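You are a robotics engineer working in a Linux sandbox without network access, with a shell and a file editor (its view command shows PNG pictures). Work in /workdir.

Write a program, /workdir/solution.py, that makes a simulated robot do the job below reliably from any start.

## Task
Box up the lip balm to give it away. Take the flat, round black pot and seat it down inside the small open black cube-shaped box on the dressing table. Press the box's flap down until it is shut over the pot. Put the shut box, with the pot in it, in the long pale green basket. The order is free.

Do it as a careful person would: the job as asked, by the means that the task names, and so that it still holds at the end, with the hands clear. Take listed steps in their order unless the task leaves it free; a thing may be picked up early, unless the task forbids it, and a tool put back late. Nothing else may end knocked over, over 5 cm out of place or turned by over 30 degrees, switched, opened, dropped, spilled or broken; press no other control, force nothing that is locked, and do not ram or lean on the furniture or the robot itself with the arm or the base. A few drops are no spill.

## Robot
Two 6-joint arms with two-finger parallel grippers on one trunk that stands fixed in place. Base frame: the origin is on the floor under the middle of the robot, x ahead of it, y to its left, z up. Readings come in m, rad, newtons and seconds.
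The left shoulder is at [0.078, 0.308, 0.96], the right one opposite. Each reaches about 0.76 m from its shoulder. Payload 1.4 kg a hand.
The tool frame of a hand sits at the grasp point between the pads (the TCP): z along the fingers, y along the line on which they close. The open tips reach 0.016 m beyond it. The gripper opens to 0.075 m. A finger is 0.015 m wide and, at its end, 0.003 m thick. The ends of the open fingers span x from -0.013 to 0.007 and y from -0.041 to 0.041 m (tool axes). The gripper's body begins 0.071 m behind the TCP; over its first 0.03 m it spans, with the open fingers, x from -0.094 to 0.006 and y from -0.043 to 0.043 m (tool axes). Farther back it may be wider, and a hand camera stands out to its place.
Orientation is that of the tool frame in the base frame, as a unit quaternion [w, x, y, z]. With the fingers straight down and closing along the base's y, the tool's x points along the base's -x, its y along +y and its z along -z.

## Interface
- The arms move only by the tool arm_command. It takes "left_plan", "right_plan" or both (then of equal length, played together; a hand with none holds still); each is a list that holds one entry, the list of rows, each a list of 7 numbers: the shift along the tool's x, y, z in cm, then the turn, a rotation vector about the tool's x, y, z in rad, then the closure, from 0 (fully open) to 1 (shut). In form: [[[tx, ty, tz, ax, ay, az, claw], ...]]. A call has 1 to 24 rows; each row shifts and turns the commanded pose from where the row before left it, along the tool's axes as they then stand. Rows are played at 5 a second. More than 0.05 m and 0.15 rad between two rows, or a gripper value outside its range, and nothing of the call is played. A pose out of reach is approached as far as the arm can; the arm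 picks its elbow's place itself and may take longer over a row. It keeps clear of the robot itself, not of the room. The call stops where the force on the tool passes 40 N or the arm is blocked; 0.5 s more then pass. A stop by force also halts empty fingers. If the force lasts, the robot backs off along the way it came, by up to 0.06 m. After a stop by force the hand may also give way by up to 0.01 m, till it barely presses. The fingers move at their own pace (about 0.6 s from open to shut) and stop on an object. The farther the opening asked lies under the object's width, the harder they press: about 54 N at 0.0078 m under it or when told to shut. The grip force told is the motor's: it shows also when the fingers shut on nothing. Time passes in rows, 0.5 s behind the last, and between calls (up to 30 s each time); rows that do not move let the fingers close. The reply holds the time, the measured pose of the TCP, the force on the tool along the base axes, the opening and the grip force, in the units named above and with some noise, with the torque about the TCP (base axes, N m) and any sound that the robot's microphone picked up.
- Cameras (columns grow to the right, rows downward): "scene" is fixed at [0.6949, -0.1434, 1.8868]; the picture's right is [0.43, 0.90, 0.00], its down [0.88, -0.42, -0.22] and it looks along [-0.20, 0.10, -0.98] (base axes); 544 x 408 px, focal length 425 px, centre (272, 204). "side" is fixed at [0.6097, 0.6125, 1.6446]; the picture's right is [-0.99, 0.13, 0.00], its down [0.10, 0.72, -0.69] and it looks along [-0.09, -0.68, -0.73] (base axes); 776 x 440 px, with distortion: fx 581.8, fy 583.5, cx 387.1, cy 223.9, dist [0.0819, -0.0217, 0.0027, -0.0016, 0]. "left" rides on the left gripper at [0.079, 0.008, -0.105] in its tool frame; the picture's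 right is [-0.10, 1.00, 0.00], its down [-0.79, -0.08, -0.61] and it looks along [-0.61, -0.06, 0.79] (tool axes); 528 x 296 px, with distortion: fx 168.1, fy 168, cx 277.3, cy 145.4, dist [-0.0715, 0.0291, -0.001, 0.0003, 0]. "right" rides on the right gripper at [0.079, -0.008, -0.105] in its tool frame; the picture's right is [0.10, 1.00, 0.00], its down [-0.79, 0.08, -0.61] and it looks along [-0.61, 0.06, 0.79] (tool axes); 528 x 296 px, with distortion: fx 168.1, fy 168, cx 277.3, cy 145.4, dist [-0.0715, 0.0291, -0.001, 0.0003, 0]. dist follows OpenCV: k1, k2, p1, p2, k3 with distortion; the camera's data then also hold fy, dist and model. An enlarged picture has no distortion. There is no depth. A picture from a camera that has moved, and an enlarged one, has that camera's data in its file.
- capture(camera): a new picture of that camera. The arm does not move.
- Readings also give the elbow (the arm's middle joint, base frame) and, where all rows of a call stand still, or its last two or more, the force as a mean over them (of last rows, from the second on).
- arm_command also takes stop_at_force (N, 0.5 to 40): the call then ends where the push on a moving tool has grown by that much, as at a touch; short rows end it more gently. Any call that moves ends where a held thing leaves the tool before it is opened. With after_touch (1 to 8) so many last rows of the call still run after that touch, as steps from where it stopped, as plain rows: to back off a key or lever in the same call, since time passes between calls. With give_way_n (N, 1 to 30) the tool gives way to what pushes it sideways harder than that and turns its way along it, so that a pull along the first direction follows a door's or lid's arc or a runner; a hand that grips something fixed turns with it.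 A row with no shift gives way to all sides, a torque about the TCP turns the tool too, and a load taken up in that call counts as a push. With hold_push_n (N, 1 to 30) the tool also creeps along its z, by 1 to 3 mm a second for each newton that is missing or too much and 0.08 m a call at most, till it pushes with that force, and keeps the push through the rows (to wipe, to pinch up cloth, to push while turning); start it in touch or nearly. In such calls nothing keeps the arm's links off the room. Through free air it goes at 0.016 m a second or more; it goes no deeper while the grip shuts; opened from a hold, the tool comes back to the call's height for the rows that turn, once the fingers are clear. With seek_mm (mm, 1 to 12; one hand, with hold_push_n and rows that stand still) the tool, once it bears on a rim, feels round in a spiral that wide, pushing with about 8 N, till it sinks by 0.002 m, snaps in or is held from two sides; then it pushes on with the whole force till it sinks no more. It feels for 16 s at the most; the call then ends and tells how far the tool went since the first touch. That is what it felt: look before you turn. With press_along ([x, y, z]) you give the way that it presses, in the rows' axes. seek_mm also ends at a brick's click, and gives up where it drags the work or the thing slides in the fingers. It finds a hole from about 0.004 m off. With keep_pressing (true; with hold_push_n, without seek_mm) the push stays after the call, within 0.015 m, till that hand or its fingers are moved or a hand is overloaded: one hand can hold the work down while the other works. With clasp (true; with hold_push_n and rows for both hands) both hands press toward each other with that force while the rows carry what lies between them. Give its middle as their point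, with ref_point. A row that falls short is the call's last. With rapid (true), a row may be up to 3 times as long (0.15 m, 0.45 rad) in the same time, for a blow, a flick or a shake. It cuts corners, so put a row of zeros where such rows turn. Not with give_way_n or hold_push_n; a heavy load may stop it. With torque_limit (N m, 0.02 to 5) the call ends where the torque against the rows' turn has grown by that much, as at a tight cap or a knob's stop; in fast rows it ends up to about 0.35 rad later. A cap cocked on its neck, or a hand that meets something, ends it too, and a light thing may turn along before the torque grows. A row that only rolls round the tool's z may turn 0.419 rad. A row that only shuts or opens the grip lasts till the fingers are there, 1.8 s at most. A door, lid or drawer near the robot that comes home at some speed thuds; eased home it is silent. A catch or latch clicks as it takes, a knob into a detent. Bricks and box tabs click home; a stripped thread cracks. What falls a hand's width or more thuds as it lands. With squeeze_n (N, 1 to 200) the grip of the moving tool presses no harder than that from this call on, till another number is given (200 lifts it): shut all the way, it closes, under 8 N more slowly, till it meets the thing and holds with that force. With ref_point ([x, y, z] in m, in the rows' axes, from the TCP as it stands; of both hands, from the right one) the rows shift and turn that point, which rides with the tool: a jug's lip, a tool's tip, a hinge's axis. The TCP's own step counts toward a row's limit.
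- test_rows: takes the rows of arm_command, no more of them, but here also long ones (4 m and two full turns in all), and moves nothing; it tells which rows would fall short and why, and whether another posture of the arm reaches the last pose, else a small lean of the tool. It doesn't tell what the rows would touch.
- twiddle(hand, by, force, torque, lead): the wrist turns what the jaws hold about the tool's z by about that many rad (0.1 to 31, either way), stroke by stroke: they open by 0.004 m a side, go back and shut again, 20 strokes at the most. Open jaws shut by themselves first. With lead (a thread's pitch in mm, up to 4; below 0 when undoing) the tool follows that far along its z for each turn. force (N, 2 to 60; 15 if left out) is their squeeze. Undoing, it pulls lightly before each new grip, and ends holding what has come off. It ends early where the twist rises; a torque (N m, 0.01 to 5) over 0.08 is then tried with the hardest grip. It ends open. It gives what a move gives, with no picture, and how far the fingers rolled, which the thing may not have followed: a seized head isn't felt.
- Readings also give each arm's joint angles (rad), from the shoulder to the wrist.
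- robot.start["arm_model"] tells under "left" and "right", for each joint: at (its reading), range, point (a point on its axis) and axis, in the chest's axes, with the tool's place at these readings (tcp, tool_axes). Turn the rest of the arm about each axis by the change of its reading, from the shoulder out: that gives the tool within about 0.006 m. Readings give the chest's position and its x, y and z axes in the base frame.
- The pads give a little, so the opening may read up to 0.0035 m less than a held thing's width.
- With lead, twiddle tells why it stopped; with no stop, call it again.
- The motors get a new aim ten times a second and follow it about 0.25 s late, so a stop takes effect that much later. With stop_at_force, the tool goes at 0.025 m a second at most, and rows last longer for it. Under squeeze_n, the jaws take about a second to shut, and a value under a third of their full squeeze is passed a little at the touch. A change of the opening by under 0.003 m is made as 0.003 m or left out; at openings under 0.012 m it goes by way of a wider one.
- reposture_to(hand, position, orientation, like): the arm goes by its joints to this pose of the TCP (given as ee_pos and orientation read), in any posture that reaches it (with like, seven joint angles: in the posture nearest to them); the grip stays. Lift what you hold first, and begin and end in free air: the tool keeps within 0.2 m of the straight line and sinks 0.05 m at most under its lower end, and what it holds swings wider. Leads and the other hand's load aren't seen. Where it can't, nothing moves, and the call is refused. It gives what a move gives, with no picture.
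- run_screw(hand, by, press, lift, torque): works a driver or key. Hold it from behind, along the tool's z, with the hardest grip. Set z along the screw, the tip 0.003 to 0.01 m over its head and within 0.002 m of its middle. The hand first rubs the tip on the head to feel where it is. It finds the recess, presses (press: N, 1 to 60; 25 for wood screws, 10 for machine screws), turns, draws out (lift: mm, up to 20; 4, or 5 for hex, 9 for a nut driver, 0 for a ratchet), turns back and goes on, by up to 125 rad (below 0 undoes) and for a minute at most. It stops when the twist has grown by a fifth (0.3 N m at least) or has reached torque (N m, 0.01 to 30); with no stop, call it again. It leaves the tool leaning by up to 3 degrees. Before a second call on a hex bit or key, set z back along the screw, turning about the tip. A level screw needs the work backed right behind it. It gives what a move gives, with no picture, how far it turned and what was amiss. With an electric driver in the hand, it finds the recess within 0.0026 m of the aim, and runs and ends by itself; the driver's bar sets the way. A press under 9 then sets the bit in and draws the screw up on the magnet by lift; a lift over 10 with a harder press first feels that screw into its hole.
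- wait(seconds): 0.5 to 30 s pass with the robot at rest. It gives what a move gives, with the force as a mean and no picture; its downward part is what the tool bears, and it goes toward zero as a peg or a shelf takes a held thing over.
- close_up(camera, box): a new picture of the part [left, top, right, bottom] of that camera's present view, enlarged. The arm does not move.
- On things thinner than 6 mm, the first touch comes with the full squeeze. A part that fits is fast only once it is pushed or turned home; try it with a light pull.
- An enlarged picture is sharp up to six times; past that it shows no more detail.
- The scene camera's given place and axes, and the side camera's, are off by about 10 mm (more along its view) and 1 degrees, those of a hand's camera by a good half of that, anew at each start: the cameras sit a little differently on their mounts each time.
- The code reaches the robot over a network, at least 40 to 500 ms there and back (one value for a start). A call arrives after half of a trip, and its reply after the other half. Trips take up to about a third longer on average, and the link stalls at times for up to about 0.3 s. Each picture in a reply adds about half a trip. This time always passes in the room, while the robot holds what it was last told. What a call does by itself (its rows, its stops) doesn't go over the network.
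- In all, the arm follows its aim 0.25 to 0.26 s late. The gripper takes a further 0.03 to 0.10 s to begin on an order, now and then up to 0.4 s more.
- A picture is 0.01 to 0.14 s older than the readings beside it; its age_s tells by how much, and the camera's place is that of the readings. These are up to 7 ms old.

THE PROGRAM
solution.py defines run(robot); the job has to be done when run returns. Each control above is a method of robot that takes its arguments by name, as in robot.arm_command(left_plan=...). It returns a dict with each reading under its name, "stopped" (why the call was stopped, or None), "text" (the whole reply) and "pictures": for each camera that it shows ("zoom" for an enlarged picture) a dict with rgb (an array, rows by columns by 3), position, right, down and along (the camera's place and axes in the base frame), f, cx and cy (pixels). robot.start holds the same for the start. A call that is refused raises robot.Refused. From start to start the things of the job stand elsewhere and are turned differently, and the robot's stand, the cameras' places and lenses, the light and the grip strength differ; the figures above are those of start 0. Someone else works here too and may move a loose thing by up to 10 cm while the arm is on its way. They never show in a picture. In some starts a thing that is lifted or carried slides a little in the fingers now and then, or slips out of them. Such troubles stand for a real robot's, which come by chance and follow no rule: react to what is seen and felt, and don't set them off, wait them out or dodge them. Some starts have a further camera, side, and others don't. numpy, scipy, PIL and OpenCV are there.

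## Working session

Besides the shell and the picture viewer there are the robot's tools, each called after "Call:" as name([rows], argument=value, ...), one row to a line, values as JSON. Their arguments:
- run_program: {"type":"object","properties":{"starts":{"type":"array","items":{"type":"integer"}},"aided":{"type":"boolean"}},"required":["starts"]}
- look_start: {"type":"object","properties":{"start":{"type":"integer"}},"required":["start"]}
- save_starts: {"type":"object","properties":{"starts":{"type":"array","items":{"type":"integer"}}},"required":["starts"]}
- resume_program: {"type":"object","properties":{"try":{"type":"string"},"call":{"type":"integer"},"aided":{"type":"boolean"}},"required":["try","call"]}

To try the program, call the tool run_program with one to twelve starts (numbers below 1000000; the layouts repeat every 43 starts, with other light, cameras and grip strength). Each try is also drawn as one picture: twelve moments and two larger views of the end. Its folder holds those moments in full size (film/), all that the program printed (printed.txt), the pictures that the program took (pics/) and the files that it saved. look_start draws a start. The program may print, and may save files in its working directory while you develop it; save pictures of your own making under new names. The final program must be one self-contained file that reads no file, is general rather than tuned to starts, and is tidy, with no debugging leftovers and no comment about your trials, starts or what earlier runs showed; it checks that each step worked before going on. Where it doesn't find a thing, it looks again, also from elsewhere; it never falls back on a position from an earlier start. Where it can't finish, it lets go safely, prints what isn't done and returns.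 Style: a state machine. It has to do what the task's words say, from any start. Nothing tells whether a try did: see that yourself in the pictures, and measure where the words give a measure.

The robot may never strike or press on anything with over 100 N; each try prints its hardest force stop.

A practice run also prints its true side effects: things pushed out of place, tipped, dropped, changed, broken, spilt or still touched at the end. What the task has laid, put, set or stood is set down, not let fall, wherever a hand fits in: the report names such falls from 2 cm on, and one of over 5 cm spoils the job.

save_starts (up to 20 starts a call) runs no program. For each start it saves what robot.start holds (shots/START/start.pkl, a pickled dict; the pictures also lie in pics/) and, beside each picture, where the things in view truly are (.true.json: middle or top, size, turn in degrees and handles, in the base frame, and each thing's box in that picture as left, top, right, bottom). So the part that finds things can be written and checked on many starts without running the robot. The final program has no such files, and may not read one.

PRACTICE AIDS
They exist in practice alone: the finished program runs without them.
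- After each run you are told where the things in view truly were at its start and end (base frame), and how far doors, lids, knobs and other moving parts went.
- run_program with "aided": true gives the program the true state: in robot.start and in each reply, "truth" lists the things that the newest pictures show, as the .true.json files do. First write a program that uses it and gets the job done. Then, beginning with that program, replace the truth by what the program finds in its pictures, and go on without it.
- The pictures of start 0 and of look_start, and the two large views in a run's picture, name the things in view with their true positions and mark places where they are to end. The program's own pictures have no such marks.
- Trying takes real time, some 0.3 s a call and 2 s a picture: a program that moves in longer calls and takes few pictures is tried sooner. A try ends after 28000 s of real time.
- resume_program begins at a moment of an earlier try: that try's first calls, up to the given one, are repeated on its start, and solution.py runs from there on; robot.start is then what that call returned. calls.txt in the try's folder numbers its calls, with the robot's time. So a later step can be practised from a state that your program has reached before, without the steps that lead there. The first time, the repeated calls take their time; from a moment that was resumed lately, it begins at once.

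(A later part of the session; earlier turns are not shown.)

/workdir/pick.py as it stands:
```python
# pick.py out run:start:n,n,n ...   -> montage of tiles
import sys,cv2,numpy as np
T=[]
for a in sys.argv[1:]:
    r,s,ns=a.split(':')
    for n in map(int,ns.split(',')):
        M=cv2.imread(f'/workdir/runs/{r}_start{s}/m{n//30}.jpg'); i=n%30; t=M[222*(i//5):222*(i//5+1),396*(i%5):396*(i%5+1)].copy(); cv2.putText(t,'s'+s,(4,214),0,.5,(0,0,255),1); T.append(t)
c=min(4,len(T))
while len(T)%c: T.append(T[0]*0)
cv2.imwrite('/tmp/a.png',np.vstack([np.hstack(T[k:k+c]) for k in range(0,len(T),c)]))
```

Call:
run_program(starts=[0,4,8,12,15,20,29,36], aided=true)

```text
start 0: the program ran to its end; ended at 424 s after 168 calls; force stops 0; side effects: none; picture: runs/026_start0/film.png
truly, at the start (base frame, m): lip balm pot middle [0.63, 0.15, 0.764], turned -90.0 degrees; lip balm box middle [0.71, -0.12, 0.77], turned -72.0 degrees; lip balm box flap middle [0.735, -0.112, 0.813], turned to 105.0 degrees (shut 0.0, open 170.0); give away basket top [0.629, -0.395, 0.752], turned 66.0 degrees; slim liquid lipstick wand cap middle [0.26, 0.744, 0.652], turned -9.0 degrees; slim liquid lipstick wand cap middle [0.242, 0.746, 0.651], turned 17.0 degrees
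truly, at the end (base frame, m): lip balm pot middle [0.61, -0.444, 0.77], turned 143.0 degrees; lip balm box middle [0.61, -0.444, 0.773], turned -112.0 degrees; lip balm box flap middle [0.61, -0.444, 0.794], turned to -0.0 degrees (shut 0.0, open 170.0); give away basket top [0.629, -0.395, 0.752], turned 66.0 degrees; slim liquid lipstick wand cap middle [0.26, 0.744, 0.652], turned -9.0 degrees; slim liquid lipstick wand cap middle [0.242, 0.746, 0.651], turned 17.0 degrees; slim liquid lipstick wand cap middle [0.21, 0.75, 0.652], turned 0.0 degrees; slim liquid lipstick wand cap middle [0.25, 0.757, 0.652], turned -47.0 degrees; slim liquid lipstick wand cap middle [0.17, 0.753, 0.652], turned -32.0 degrees; slim liquid lipstick wand cap middle [0.22, 0.762, 0.652], turned 35.0 degrees; slim liquid lipstick wand cap middle [0.236, 0.768, 0.652], turned -83.0 degrees; lip palette box middle [0.291, 0.719, 0.64], turned 123.0 degrees; short liquid lipstick wand cap middle [0.185, 0.754, 0.64], turned 19.0 degrees; balm pot lid middle [0.61, -0.444, 0.759], turned 143.0 degrees; short liquid lipstick wand cap middle [0.263, 0.765, 0.642], turned -7.0 degrees; slim liquid lipstick wand cap middle [0.26, 0.78, 0.652], turned -41.0 degrees
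truly, parts that move: lip balm box flap turns from 0 (shut) to 170 (open) degrees: 105 at the start, -0 to 105 on the way, -0 at the end; parcel scale tare button slides from 0 (shut) to 2 (open) mm: -0 at the start, -0 to -0 on the way, -0 at the end; lipstick carton flap turns from 0 (shut) to 170 (open) degrees: -0 at the start, -0 to -0 on the way, -0 at the end; lipstick carton flap turns from 0 (shut) to 170 (open) degrees: -0 at the start, -0 to -0 on the way, -0 at the end; right unit top drawer slides from 0 (shut) to 400 (open) mm: 0 at the start, 0 to 0 on the way, 0 at the end; lipstick carton flap turns from 0 (shut) to 170 (open) degrees: -0 at the start, -0 to -0 on the way, -0 at the end; cooler door turns from 0 (shut) to 115 (open) degrees: 0 at the start, 0 to 0 on the way, 0 at the end; right unit second drawer slides from 0 (shut) to 400 (open) mm: 0 at the start, 0 to 0 on the way, 0 at the end
setbacks 1 moves 1 delivered True calls 168

start 4: the program ran to its end; ended at 383 s after 159 calls; force stops 0; side effects: none; picture: runs/026_start4/film.png
truly, at the start (base frame, m): lip balm pot middle [0.63, 0.25, 0.764], turned -90.0 degrees; lip balm box middle [0.557, 0.004, 0.77], turned -114.0 degrees; lip balm box flap middle [0.581, -0.007, 0.813], turned to 105.0 degrees (shut 0.0, open 170.0); give away basket top [0.714, -0.15, 0.752], turned 131.0 degrees; give away basket middle [0.714, -0.15, 0.778], turned 131.0 degrees
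truly, at the end (base frame, m): lip balm pot middle [0.69, 0.347, 0.771], turned 179.0 degrees; lip balm box middle [0.557, 0.004, 0.77], turned -114.0 degrees; lip balm box flap middle [0.581, -0.007, 0.813], turned to 105.0 degrees (shut 0.0, open 170.0); give away basket top [0.714, -0.15, 0.752], turned 131.0 degrees
truly, parts that move: lip balm box flap turns from 0 (shut) to 170 (open) degrees: 105 at the start, 105 to 105 on the way, 105 at the end; lipstick carton flap turns from 0 (shut) to 170 (open) degrees: -0 at the start, -0 to -0 on the way, -0 at the end; lipstick bullet slides from 0 (shut) to 16 (open) mm: -0 at the start, -0 to -0 on the way, -0 at the end; lipstick twist barrel turns from 0 (shut) to 360 (open) degrees: -0 at the start, -0 to -0 on the way, -0 at the end; lipstick twist barrel turns from 0 (shut) to 360 (open) degrees: -0 at the start, -0 to -0 on the way, -0 at the end; lipstick carton flap turns from 0 (shut) to 170 (open) degrees: -0 at the start, -0 to -0 on the way, -0 at the end; lipstick twist barrel turns from 0 (shut) to 360 (open) degrees: -0 at the start, -0 to -0 on the way, -0 at the end; lipstick carton flap turns from 0 (shut) to 170 (open) degrees: -0 at the start, -0 to -0 on the way, -0 at the end
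setbacks 10 moves 0 delivered False calls 159

start 8: the program ran to its end; ended at 745 s after 344 calls; force stops 0; side effects: balm pot on the floor; balm pot/cap on the floor; picture: runs/026_start8/film.png
truly, at the start (base frame, m): lip balm pot middle [0.63, 0.25, 0.764], turned -90.0 degrees; lip balm box middle [0.648, -0.042, 0.77], turned 31.0 degrees; lip balm box flap middle [0.634, -0.02, 0.813], turned to 105.0 degrees (shut 0.0, open 170.0); give away basket top [0.589, -0.322, 0.752], turned 85.0 degrees; give away basket middle [0.589, -0.322, 0.778], turned 85.0 degrees
truly, at the end (base frame, m): lip balm pot middle [0.09, 0.625, 0.019], turned -30.0 degrees; lip balm box middle [0.551, -0.026, 0.77], turned -121.0 degrees; lip balm box flap middle [0.573, -0.04, 0.813], turned to 104.5 degrees (shut 0.0, open 170.0); give away basket top [0.589, -0.322, 0.752], turned 85.0 degrees; give away basket middle [0.589, -0.322, 0.778], turned 85.0 degrees
truly, parts that move: lip balm box flap turns from 0 (shut) to 170 (open) degrees: 105 at the start, 104.5 to 105 on the way, 104.5 at the end; parcel scale tare button slides from 0 (shut) to 2 (open) mm: -0 at the start, -0 to -0 on the way, -0 at the end; right unit top drawer slides from 0 (shut) to 400 (open) mm: 0 at the start, 0 to 0 on the way, 0 at the end; lipstick carton flap turns from 0 (shut) to 170 (open) degrees: -0 at the start, -0 to -0 on the way, -0 at the end; lipstick carton flap turns from 0 (shut) to 170 (open) degrees: -0 at the start, -0 to -0 on the way, -0 at the end
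setbacks 10 moves 2 delivered False calls 344

start 12: the program ran to its end; ended at 286 s after 135 calls; force stops 0; side effects: none; picture: runs/026_start12/film.png
truly, at the start (base frame, m): lip balm pot middle [0.58, 0.2, 0.764], turned -90.0 degrees; lip balm box middle [0.524, -0.109, 0.77], turned -140.0 degrees; lip balm box flap middle [0.541, -0.129, 0.813], turned to 105.0 degrees (shut 0.0, open 170.0); give away basket top [0.648, -0.121, 0.752], turned 74.0 degrees; balm pot lid middle [0.58, 0.2, 0.774], turned -90.0 degrees; give away basket middle [0.648, -0.121, 0.778], turned 74.0 degrees; keep basket middle [0.58, 0.2, 0.778], turned -90.0 degrees
truly, at the end (base frame, m): lip balm pot middle [0.626, -0.192, 0.766], turned -154.0 degrees; lip balm box middle [0.627, -0.194, 0.773], turned 165.0 degrees; lip balm box flap middle [0.627, -0.194, 0.794], turned to -0.0 degrees (shut 0.0, open 170.0); give away basket top [0.648, -0.121, 0.752], turned 74.0 degrees; slim liquid lipstick wand cap middle [0.21, 0.794, 0.652], turned -9.0 degrees; slim liquid lipstick wand cap middle [0.192, 0.796, 0.651], turned 17.0 degrees; slim liquid lipstick wand cap middle [0.2, 0.807, 0.652], turned -47.0 degrees; slim liquid lipstick wand cap middle [0.16, 0.8, 0.652], turned 0.0 degrees; lip palette box middle [0.241, 0.769, 0.64], turned 123.0 degrees; slim liquid lipstick wand cap middle [0.17, 0.812, 0.652], turned 35.0 degrees; slim liquid lipstick wand cap middle [0.186, 0.818, 0.652], turned -83.0 degrees
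truly, parts that move: lip balm box flap turns from 0 (shut) to 170 (open) degrees: 105 at the start, -0 to 105 on the way, -0 at the end; lipstick carton flap turns from 0 (shut) to 170 (open) degrees: -0 at the start, -0 to -0 on the way, -0 at the end; lipstick carton flap turns from 0 (shut) to 170 (open) degrees: -0 at the start, -0 to -0 on the way, -0 at the end; lipstick carton flap turns from 0 (shut) to 170 (open) degrees: -0 at the start, -0 to -0 on the way, -0 at the end; parcel scale tare button slides from 0 (shut) to 2 (open) mm: -0 at the start, -0 to -0 on the way, -0 at the end; right unit top drawer slides from 0 (shut) to 400 (open) mm: 0 at the start, 0 to 0 on the way, 0 at the end; cooler door turns from 0 (shut) to 115 (open) degrees: 0 at the start, 0 to 0 on the way, 0 at the end; right unit second drawer slides from 0 (shut) to 400 (open) mm: 0 at the start, 0 to 0 on the way, 0 at the end
setbacks 1 moves 0 delivered True calls 135

start 15: the program ran to its end; ended at 420 s after 209 calls; force stops 0; side effects: none; picture: runs/026_start15/film.png
truly, at the start (base frame, m): lip balm pot middle [0.58, 0.2, 0.764], turned -90.0 degrees; lip balm box middle [0.627, -0.034, 0.77], turned 75.0 degrees; lip balm box flap middle [0.602, -0.027, 0.813], turned to 105.0 degrees (shut 0.0, open 170.0); give away basket top [0.555, -0.277, 0.752], turned -37.0 degrees; give away basket middle [0.555, -0.277, 0.778], turned -37.0 degrees
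truly, at the end (base frame, m): lip balm pot middle [0.52, 0.119, 0.768], turned -67.0 degrees; lip balm box middle [0.527, -0.025, 0.77], turned -166.0 degrees; lip balm box flap middle [0.533, -0.05, 0.813], turned to 105.0 degrees (shut 0.0, open 170.0); give away basket top [0.555, -0.277, 0.752], turned -37.0 degrees; give away basket middle [0.555, -0.277, 0.778], turned -37.0 degrees; slim liquid lipstick wand cap middle [0.21, 0.794, 0.652], turned -9.0 degrees; slim liquid lipstick wand cap middle [0.192, 0.796, 0.651], turned 17.0 degrees; slim liquid lipstick wand cap middle [0.2, 0.807, 0.652], turned -47.0 degrees; slim liquid lipstick wand cap middle [0.16, 0.8, 0.652], turned 0.0 degrees; lip palette box middle [0.241, 0.769, 0.64], turned 123.0 degrees; slim liquid lipstick wand cap middle [0.17, 0.812, 0.652], turned 35.0 degrees; slim liquid lipstick wand cap middle [0.186, 0.818, 0.652], turned -83.0 degrees
truly, parts that move: lip balm box flap turns from 0 (shut) to 170 (open) degrees: 105 at the start, 105 to 105 on the way, 105 at the end; parcel scale tare button slides from 0 (shut) to 2 (open) mm: -0 at the start, -0 to -0 on the way, -0 at the end; lipstick carton flap turns from 0 (shut) to 170 (open) degrees: -0 at the start, -0 to -0 on the way, -0 at the end; lipstick carton flap turns from 0 (shut) to 170 (open) degrees: -0 at the start, -0 to -0 on the way, -0 at the end; lipstick carton flap turns from 0 (shut) to 170 (open) degrees: -0 at the start, -0 to -0 on the way, -0 at the end
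setbacks 10 moves 1 delivered False calls 209

start 20: the program ran to its end; ended at 571 s after 236 calls; force stops 0; side effects: none; picture: runs/026_start20/film.png
truly, at the start (base frame, m): lip balm pot middle [0.58, 0.25, 0.764], turned -90.0 degrees; lip balm box middle [0.666, 0.024, 0.77], turned -153.0 degrees; lip balm box flap middle [0.678, 0.0, 0.813], turned to 105.0 degrees (shut 0.0, open 170.0); give away basket top [0.673, -0.106, 0.752], turned 178.0 degrees
truly, at the end (base frame, m): lip balm pot middle [0.598, -0.103, 0.766], turned 134.0 degrees; lip balm box middle [0.599, -0.105, 0.773], turned -101.0 degrees; lip balm box flap middle [0.599, -0.105, 0.794], turned to -0.0 degrees (shut 0.0, open 170.0); give away basket top [0.673, -0.106, 0.752], turned 178.0 degrees
truly, parts that move: lip balm box flap turns from 0 (shut) to 170 (open) degrees: 105 at the start, -0 to 105 on the way, -0 at the end; lipstick carton flap turns from 0 (shut) to 170 (open) degrees: -0 at the start, -0 to -0 on the way, -0 at the end; lipstick carton flap turns from 0 (shut) to 170 (open) degrees: -0 at the start, -0 to -0 on the way, -0 at the end; parcel scale tare button slides from 0 (shut) to 2 (open) mm: -0 at the start, -0 to -0 on the way, -0 at the end; lipstick carton flap turns from 0 (shut) to 170 (open) degrees: -0 at the start, -0 to -0 on the way, -0 at the end; right unit top drawer slides from 0 (shut) to 400 (open) mm: 0 at the start, 0 to 0 on the way, 0 at the end; cooler door turns from 0 (shut) to 115 (open) degrees: 0 at the start, 0 to 0 on the way, 0 at the end; right unit second drawer slides from 0 (shut) to 400 (open) mm: 0 at the start, 0 to 0 on the way, 0 at the end
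setbacks 2 moves 1 delivered True calls 236

start 29: the program ran to its end; ended at 505 s after 209 calls; force stops 0; side effects: none; picture: runs/026_start29/film.png
truly, at the start (base frame, m): lip balm pot middle [0.58, 0.2, 0.764], turned -90.0 degrees; lip balm box middle [0.643, -0.083, 0.77], turned -19.0 degrees; lip balm box flap middle [0.651, -0.058, 0.813], turned to 105.0 degrees (shut 0.0, open 170.0); give away basket top [0.62, -0.303, 0.752], turned -42.0 degrees; give away basket middle [0.62, -0.303, 0.778], turned -42.0 degrees; balm pot lid middle [0.58, 0.2, 0.774], turned -90.0 degrees; keep basket middle [0.58, 0.2, 0.778], turned -90.0 degrees
truly, at the end (base frame, m): lip balm pot middle [0.589, -0.269, 0.766], turned -125.0 degrees; lip balm box middle [0.588, -0.269, 0.773], turned -133.0 degrees; lip balm box flap middle [0.588, -0.269, 0.794], turned to -0.0 degrees (shut 0.0, open 170.0); give away basket top [0.62, -0.303, 0.752], turned -42.0 degrees; slim liquid lipstick wand cap middle [0.21, 0.794, 0.652], turned -9.0 degrees; slim liquid lipstick wand cap middle [0.192, 0.796, 0.651], turned 17.0 degrees; slim liquid lipstick wand cap middle [0.2, 0.807, 0.652], turned -47.0 degrees; slim liquid lipstick wand cap middle [0.16, 0.8, 0.652], turned 0.0 degrees; lip palette box middle [0.241, 0.769, 0.64], turned 123.0 degrees
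truly, parts that move: lip balm box flap turns from 0 (shut) to 170 (open) degrees: 105 at the start, -0 to 105 on the way, -0 at the end; parcel scale tare button slides from 0 (shut) to 2 (open) mm: -0 at the start, -0 to -0 on the way, -0 at the end; right unit top drawer slides from 0 (shut) to 400 (open) mm: 0 at the start, 0 to 0 on the way, 0 at the end; lipstick carton flap turns from 0 (shut) to 170 (open) degrees: -0 at the start, -0 to -0 on the way, -0 at the end; lipstick carton flap turns from 0 (shut) to 170 (open) degrees: -0 at the start, -0 to -0 on the way, -0 at the end; lipstick carton flap turns from 0 (shut) to 170 (open) degrees: -0 at the start, -0 to -0 on the way, -0 at the end; lipstick bullet slides from 0 (shut) to 16 (open) mm: -0 at the start, -0 to -0 on the way, -0 at the end; lipstick twist barrel turns from 0 (shut) to 360 (open) degrees: -0 at the start, -0 to -0 on the way, -0 at the end
setbacks 3 moves 1 delivered True calls 209

start 36: the program ran to its end; ended at 532 s after 221 calls; force stops 0; side effects: none; picture: runs/026_start36/film.png
truly, at the start (base frame, m): lip balm pot middle [0.58, 0.25, 0.764], turned -90.0 degrees; lip balm box middle [0.542, -0.01, 0.77], turned 84.0 degrees; lip balm box flap middle [0.516, -0.007, 0.813], turned to 105.0 degrees (shut 0.0, open 170.0); give away basket top [0.702, -0.191, 0.752], turned -3.0 degrees; balm pot lid middle [0.58, 0.25, 0.774], turned -90.0 degrees; keep basket middle [0.58, 0.25, 0.778], turned -90.0 degrees
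truly, at the end (base frame, m): lip balm pot middle [0.63, -0.186, 0.766], turned -94.0 degrees; lip balm box middle [0.629, -0.187, 0.773], turned 177.0 degrees; lip balm box flap middle [0.629, -0.187, 0.794], turned to 0.0 degrees (shut 0.0, open 170.0); give away basket top [0.702, -0.191, 0.752], turned -3.0 degrees
truly, parts that move: lip balm box flap turns from 0 (shut) to 170 (open) degrees: 105 at the start, -0 to 107 on the way, 0 at the end; parcel scale tare button slides from 0 (shut) to 2 (open) mm: -0 at the start, -0 to -0 on the way, -0 at the end; right unit top drawer slides from 0 (shut) to 400 (open) mm: 0 at the start, 0 to 0 on the way, 0 at the end; lipstick carton flap turns from 0 (shut) to 170 (open) degrees: -0 at the start, -0 to -0 on the way, -0 at the end; lipstick carton flap turns from 0 (shut) to 170 (open) degrees: -0 at the start, -0 to -0 on the way, -0 at the end; lipstick carton flap turns from 0 (shut) to 170 (open) degrees: -0 at the start, -0 to -0 on the way, -0 at the end; cooler door turns from 0 (shut) to 115 (open) degrees: 0 at the start, 0 to 0 on the way, 0 at the end; right unit second drawer slides from 0 (shut) to 400 (open) mm: 0 at the start, 0 to 0 on the way, 0 at the end
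setbacks 1 moves 1 delivered True calls 221
```

```bash
cd /workdir; cat > tp.sh <<'E'
#!/bin/bash
for d in runs/$1_start${2:-*}; do echo "== $d"; awk '/^DROP/{on=1} on&&/^SHUT_FLAP/{exit} on' $d/out.txt | grep -E "drop at|!!|^  pot|take pot|set_down|slid|Traceback|Error" | sed -e 's/ box (array.*| / | /' -e 's/ box=.*//' -e 's/array//' | cut -c1-150 | awk '!s[$0]++' | awk '/^  pot/{k=$NF $(NF-1) $(NF-2) $(NF-3); if(k==l) next; l=k} 1'; done
E
chmod +x tp.sh; ./tp.sh 026
```

```text
== runs/026_start0
  drop at [550.  177.7 857.6] tilt 88
  pot (([706.9, 129.8, 752. ]), 0, 0) | pot=([0.69, 0.139, 0.768], 170.0, 180)
  take pot 180 cost 2.4 w 37 spare 28 p40 sw10 tip [-1.5  0.1 12. ]
      slid [ 0.6 -0.  -0.1  0.  -0.3 -0. ] tip [ 0.5  0.1 14.4] pitch 40 w 35.7 pot=([0.687, 0.139, 0.817], 170.0, 178)
      slid [-0.2  0.1 -0.   0.1  0.1  0. ] tip [ 0.7  0.  14.4] pitch 40 w 35.7 pot=([0.571, -0.051, 0.881], 151.0, 177)
  pot None | pot=([0.571, -0.051, 0.767], 150.0, 180)
== runs/026_start12
  drop at [602.5 120.7 800.4] tilt 68
  pot (([603.5,  95.6, 752. ]), 0, 0) | pot=([0.606, 0.107, 0.764], -127.0, 0)
  take pot 0 cost 1.1 w 37 spare 28 p45 sw-51 tip [-0.5  1.4 12. ]
      slid [-0.   0.5  0.7 -0.2 -0.1 -0. ] tip [ 0.   0.5 10.2] pitch 45 w 36.0 pot=([0.599, 0.107, 0.815], -127.0, 2)
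      slid [-0.1  0.6  0.   0.1  0.1 -0. ] tip [ 0.1 -0.1 10.1] pitch 45 w 36.0 pot=([0.52, -0.111, 0.879], -99.0, 4)
  pot None | pot=([0.521, -0.107, 0.763], -99.0, 0)
== runs/026_start15
  drop at [562.4 191.  818.5] tilt 64
  pot None | pot=([0.52, 0.119, 0.768], -67.0, 180)
  !! Trouble in choose: no hand can get at the pot
== runs/026_start20
  drop at [629.1 295.3 813.9] tilt 64
  pot (([649.3, 338.6, 752. ]), 90, 87) | pot=([0.623, 0.323, 0.771], 178.0, 90)
  take pot 90 cost 11.7 w 27 spare 28 p25 sw3 tip [-0.3  1.5 12. ]
      slid [ 0.5  2.4  0.3 -0.2 -0.   1.4] tip [-0.4  2.   6.5] pitch 24 w 26.7 pot=([0.615, 0.324, 0.824], -174.0, 90)
  set_down [579.7 319.  752.5] p5 sw-90 cost 12.3 tilt 0
  pot None | pot=([0.555, 0.31, 0.771], 90.0, 90)
  take pot 90 cost 0.6 w 37 spare 28 p20 sw-3 tip [-1.5  0.  12. ]
      slid [-0.8 -0.2  1.9  0.  -0.  -0.3] tip [ 4.1  0.1 11.6] pitch 21 w 36.3 pot=([0.552, 0.311, 0.826], 92.0, 87)
  set_down [ 556.  -235.   762.3] p86 sw30 cost 0.6 tilt 0
  pot (([ 539.1, -218. ,  750. ]), 0, 0) | pot=([0.518, -0.238, 0.761], 99.0, 0)
  take pot 0 cost 1.2 w 37 spare 28 p60 sw0 tip [-1.   1.1 12. ]
      slid [-0.3 -0.1  0.3  0.1  0.1 -0. ] tip [ 0.3  0.8 14.5] pitch 60 w 36.0 pot=([0.52, -0.233, 0.812], 100.0, 3)
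      slid [-0.1  0.  -0.   0.  -0.  -0. ] tip [ 0.4  0.7 14.5] pitch 60 w 36.0 pot=([0.521, 0.021, 0.887], 118.0, 5)
  pot None | pot=([0.518, 0.027, 0.763], 118.0, 0)
== runs/026_start29
  drop at [582.9 114.9 800.2] tilt 70
  pot (([573.1,  87.5, 752. ]), 0, 0) | pot=([0.571, 0.106, 0.764], -131.0, 0)
  take pot 0 cost 0.7 w 37 spare 28 p35 sw-50 tip [-0.5  1.4 12. ]
  !! Slipped in take: the left arm was stopped: stopped in row 7 (left hand): the held thing left the tool; the commanded pose is now the measured one
  pot (([603.4,  95. , 752. ]), 0, 0) | pot=([0.601, 0.114, 0.764], -133.0, 0)
  take pot 0 cost 0.4 w 37 spare 28 p35 sw-40 tip [-0.7  1.3 12. ]
      slid [ 0.1  0.5  0.7  0.2 -0.4 -0. ] tip [0.  0.1 9.2] pitch 35 w 36.1 pot=([0.598, 0.112, 0.818], -133.0, 3)
      slid [-0.1  0.  -0.1  0.1  0.1 -0. ] tip [0.1 0.1 9.3] pitch 35 w 36.1 pot=([0.51, -0.019, 0.879], -110.0, 5)
  pot None | pot=([0.512, -0.018, 0.763], -112.0, 0)
== runs/026_start36
  drop at [593.9 218.6 804.6] tilt 70
  pot None | pot=([0.64, 0.196, 0.771], -7.0, 90)
  take pot 90 cost 11.9 w 27 spare 28 p35 sw1 tip [ 0.   1.5 12. ]
      slid [ 0.   0.8  0.6 -0.1 -0.  -0.4] tip [-0.1 -0.2 12.1] pitch 35 w 26.4 pot=([0.637, 0.197, 0.827], -9.0, 91)
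  set_down [500.1  43.9 750.5] p23 sw-60 cost 11.0 tilt 0
  pot None | pot=([0.506, 0.041, 0.769], -89.0, 90)
  take pot 90 cost 0.9 w 37 spare 28 p20 sw19 tip [-1.5  0.3 12. ]
      slid [-1.8  0.1 -0.1  0.  -0.2 -0.8] tip [-2.  -0.1  7.7] pitch 19 w 36.0 pot=([0.501, 0.046, 0.821], -96.0, 88)
  set_down [ 515.9 -235.9  762.4] p86 sw30 cost 0.5 tilt 0
  pot (([ 500.8, -224.3,  750. ]), 0, 0) | pot=([0.514, -0.238, 0.761], -52.0, 0)
  take pot 0 cost 1.4 w 37 spare 28 p60 sw10 tip [-1.1  1.  12. ]
      slid [ 0.8  0.   0.2 -0.   0.2 -0. ] tip [-0.5 -0.  15.4] pitch 61 w 35.7 pot=([0.514, -0.237, 0.814], -52.0, 3)
      slid [-0.2 -0.1 -0.   0.2 -0.  -0. ] tip [-0.3  0.1 15.4] pitch 61 w 35.7 pot=([0.513, -0.054, 0.888], -59.0, 5)
  pot None | pot=([0.51, -0.049, 0.763], -60.0, 0)
== runs/026_start4
  drop at [621.5 280.8 819.7] tilt 70
  pot (([680.4, 335.3, 752. ]), 90, 85) | pot=([0.69, 0.347, 0.771], 179.0, 90)
  !! Awkward in choose: there is no way to right the pot
  !! Unseen in fetch_pot: the left camera does not find the pot
== runs/026_start8
  drop at [648.5 303.3 859.1] tilt 89
  pot None | pot=([0.09, 0.625, 0.019], -30.0, 90)
  !! Trouble in search: the pot is not in sight
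```

```bash
cd /workdir; awk '/^DROP/{on=1} on' runs/026_start8/out.txt | head -14 | cut -c1-200; grep -nE "^[A-Z_]+ t|!!|l pot" runs/026_start4/out.txt | sed -n 8,30p | cut -c1-150; awk '/^DROP/{on=1} on' runs/026_start15/out.txt | head -14 | cut -c1-160; awk '/^DROP/{on=1} on' runs/026_start36/out.txt | grep -E "^[A-Z_]+ t|#" | head -24| cut -c1-130
```

```text
DROP t=0
  drop at [648.5 303.3 859.1] tilt 89
RECOVER t=225 real=244 
SURVEY t=225 real=244 
   says ['heard: thud, thud']
    filled 0.143
    filled 0.026
    filled 0.027
    #30 scene 0.46 hits 75 fl 3 sd [1.9 1.2 2.8]
    #31 scene 1.13 hits 236 fl 104 sd [0.5 0.6 1.9]
    #32 scene 1.12 hits 236 fl 104 sd [0.7 0.3 2. ]
  pot None box (array([552.2, -19.8, 750. ]), -30, 105, array([96.7, 15.5, 50.5, 50. ])) packed False shut False | pot=([0.09, 0.625, 0.019], -30.0, 90) box=([0.551, -0.026, 0.77], -121.0, 0) flap=104
SEARCH t=238 real=266 
    filled 0.012
39:DROP t=0
41:RECOVER t=89 real=99 
42:SURVEY t=89 real=99 
51:CHOOSE t=99 real=124 
52:  !! Awkward in choose: there is no way to right the pot
53:RECOVER t=99 real=124 
54:SURVEY t=99 real=124 
63:CHOOSE t=99 real=138 
64:  !! Awkward in choose: there is no way to right the pot
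65:RECOVER t=99 real=138 
66:SURVEY t=99 real=138 
73:CHOOSE t=99 real=162 
74:  !! Awkward in choose: there is no way to right the pot
75:RECOVER t=99 real=162 
76:SURVEY t=99 real=162 
84:CHOOSE t=99 real=177 
85:FETCH_POT t=99 real=177 left 22.3 w=0.027
88:    #33 l pot 0.25 0.28 hits 30 fl 270 sd [1.3 2.8 1.7]
89:    #34 l pot 0.31 0.36 hits 42 fl 270 sd [0.5 4.1 3. ]
90:    #35 l pot 0.28 0.34 hits 41 fl 270 sd [0.9 1.4 1.1]
91:  !! Unseen in fetch_pot: the left camera does not find the pot
92:RECOVER t=156 real=193 
93:SURVEY t=156 real=193 
DROP t=0
  drop at [562.4 191.  818.5] tilt 64
RECOVER t=183 real=222 
SURVEY t=183 real=222 
    filled 0.063
    #28 scene 0.27 hits 53 fl 101 sd [1.2 1.6 5.1]
    #29 scene 1.24 hits 197 fl 107 sd [0.6 0.3 1.9]
    #30 scene 0.44 hits 61 fl -0 sd [0.7 0.9 7.6]
    #31 scene 0.45 hits 37 fl 90 sd [ 4.4  7.8 18.5]
    #32 scene 0.42 hits 66 fl 105 sd [1.7 0.6 3.4]
  pot None box (array([531.7,  -3.6, 750. ]), -75, 105, array([92.4, 57.7, 23.1, 11.8])) packed False shut False | pot=([0.52, 0.119, 0.768], -67.0, 180) box=([
SEARCH t=190 real=247 
    filled 0.138
    filled 0.280
DROP t=0
RECOVER t=156 real=169 
SURVEY t=156 real=169 
    #22 scene 1.08 hits 226 fl 107 sd [1.  0.2 2.6]
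    #23 scene 0.61 hits 58 fl 107 sd [ 0.6  9.8 21.9]
    #24 scene 0.47 hits 50 fl 90 sd [0.3 2.4 8.4]
    #25 scene 1.09 hits 225 fl 107 sd [0.9 0.6 2.7]
SEARCH t=164 real=187 
    #26 scene 0.27 hits 52 fl 2 sd [4.2 4.5 4.8]
    #27 scene 1.12 hits 55 fl 90 sd [2.3 3.9 7.4]
    #28 scene 0.65 hits 87 fl 90 sd [ 3.1  7.  11.4]
    #29 scene 1.17 hits 299 fl 106 sd [0.3 0.8 1. ]
CHOOSE t=164 real=206 
FETCH_POT t=164 real=207 left 20.2 w=0.027
    #30 l box 1.16 hits 219 fl 107 sd [0.4 0.2 0.3]
    #31 l pot 0.65 0.68 hits 54 fl 270 sd [0.3 1.9 1.7]
    #32 l pot 0.69 hits 83 fl 90 sd [0.4 1.  0.3]
    #33 held 0.85 hits 67 fl 90 sd [0.3 0.4 0.1]
RIGHT_POT t=213 real=241 
SURVEY t=226 real=253 
    #34 scene 1.15 hits 241 fl 107 sd [1.1 0.3 2.8]
    #35 scene 0.61 hits 58 fl 107 sd [ 0.6  9.8 21.9]
    #36 scene 0.59 hits 60 fl 90 sd [0.8 1.7 5.3]
    #37 scene 1.10 hits 225 fl 108 sd [0.9 0.3 2.1]
```

View /workdir/runs/026_start8/film.png

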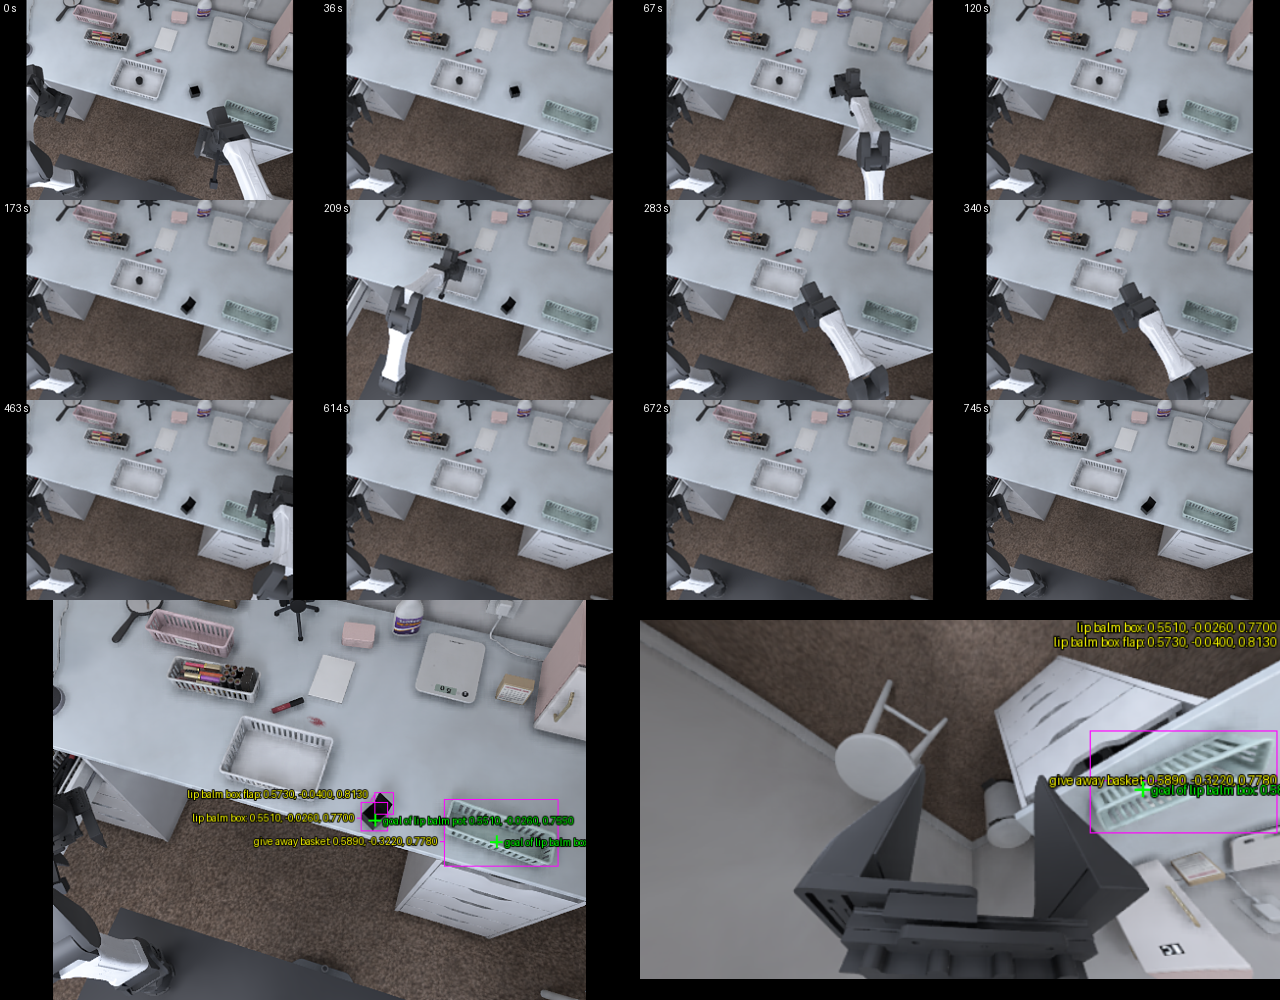

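```bash
cd /workdir; awk '/^DROP/{on=1} on' runs/026_start20/out.txt | grep -E "#" | head -20| cut -c1-80 | tr '\n' ';'; python3 pick.py 026:36:23,24,27,28,31,32,33,36 026:4:33,34,35 026:15:28,30,31,32
```

```text
    #19 scene 1.18 hits 180 fl -3 sd [0.8 0.5 2.3];    #20 scene 0.84 hits 89 fl 90 sd [0.9 1.5 4.6];    #21 scene 1.15 hits 188 fl 106 sd [0.6 0.3 1.5];    #22 l box 0.98 hits 188 fl 107 sd [0.8 0.2 0.4];    #23 l pot 0.69 0.65 hits 70 fl 90 sd [0.6 1.4 0.9];    #24 l pot 0.72 hits 84 fl 90 sd [0.6 1.1 0.4];    #25 l pot 0.54 hits 61 fl 90 sd [0.2 0.5 0.3];    #26 held 0.75 hits 53 fl 90 sd [0.2 0.4 0.2];    #27 scene 1.12 hits 182 fl 107 sd [0.6 0.4 1.7];    #28 scene 0.62 hits 78 fl 90 sd [1.  0.3 3.3];    #29 scene 1.11 hits 181 fl 107 sd [0.6 0.4 1.7];    #30 scene 1.08 hits 208 fl 106 sd [0.8 0.2 0.9];    #31 scene 0.80 hits 104 fl 90 sd [1.4 2.6 2.6];    #32 scene 0.39 hits 62 fl 91 sd [0.9 1.5 2.9];    #33 scene 0.29 hits 41 fl 90 sd [ 3.  10.1 10.1];    #34 scene 0.51 hits 118 fl 107 sd [2.  0.3 2.1];    #35 scene 1.09 hits 212 fl 106 sd [0.8 0.2 0.9];    #36 l box 0.98 hits 189 fl 106 sd [0.7 0.2 0.4];    #37 l pot 0.44 0.46 hits 51 fl 270 sd [2.  0.9 1.2];    #38 l pot 0.93 0.89 hits 92 fl 90 sd [0.6 1.  1. ];
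```

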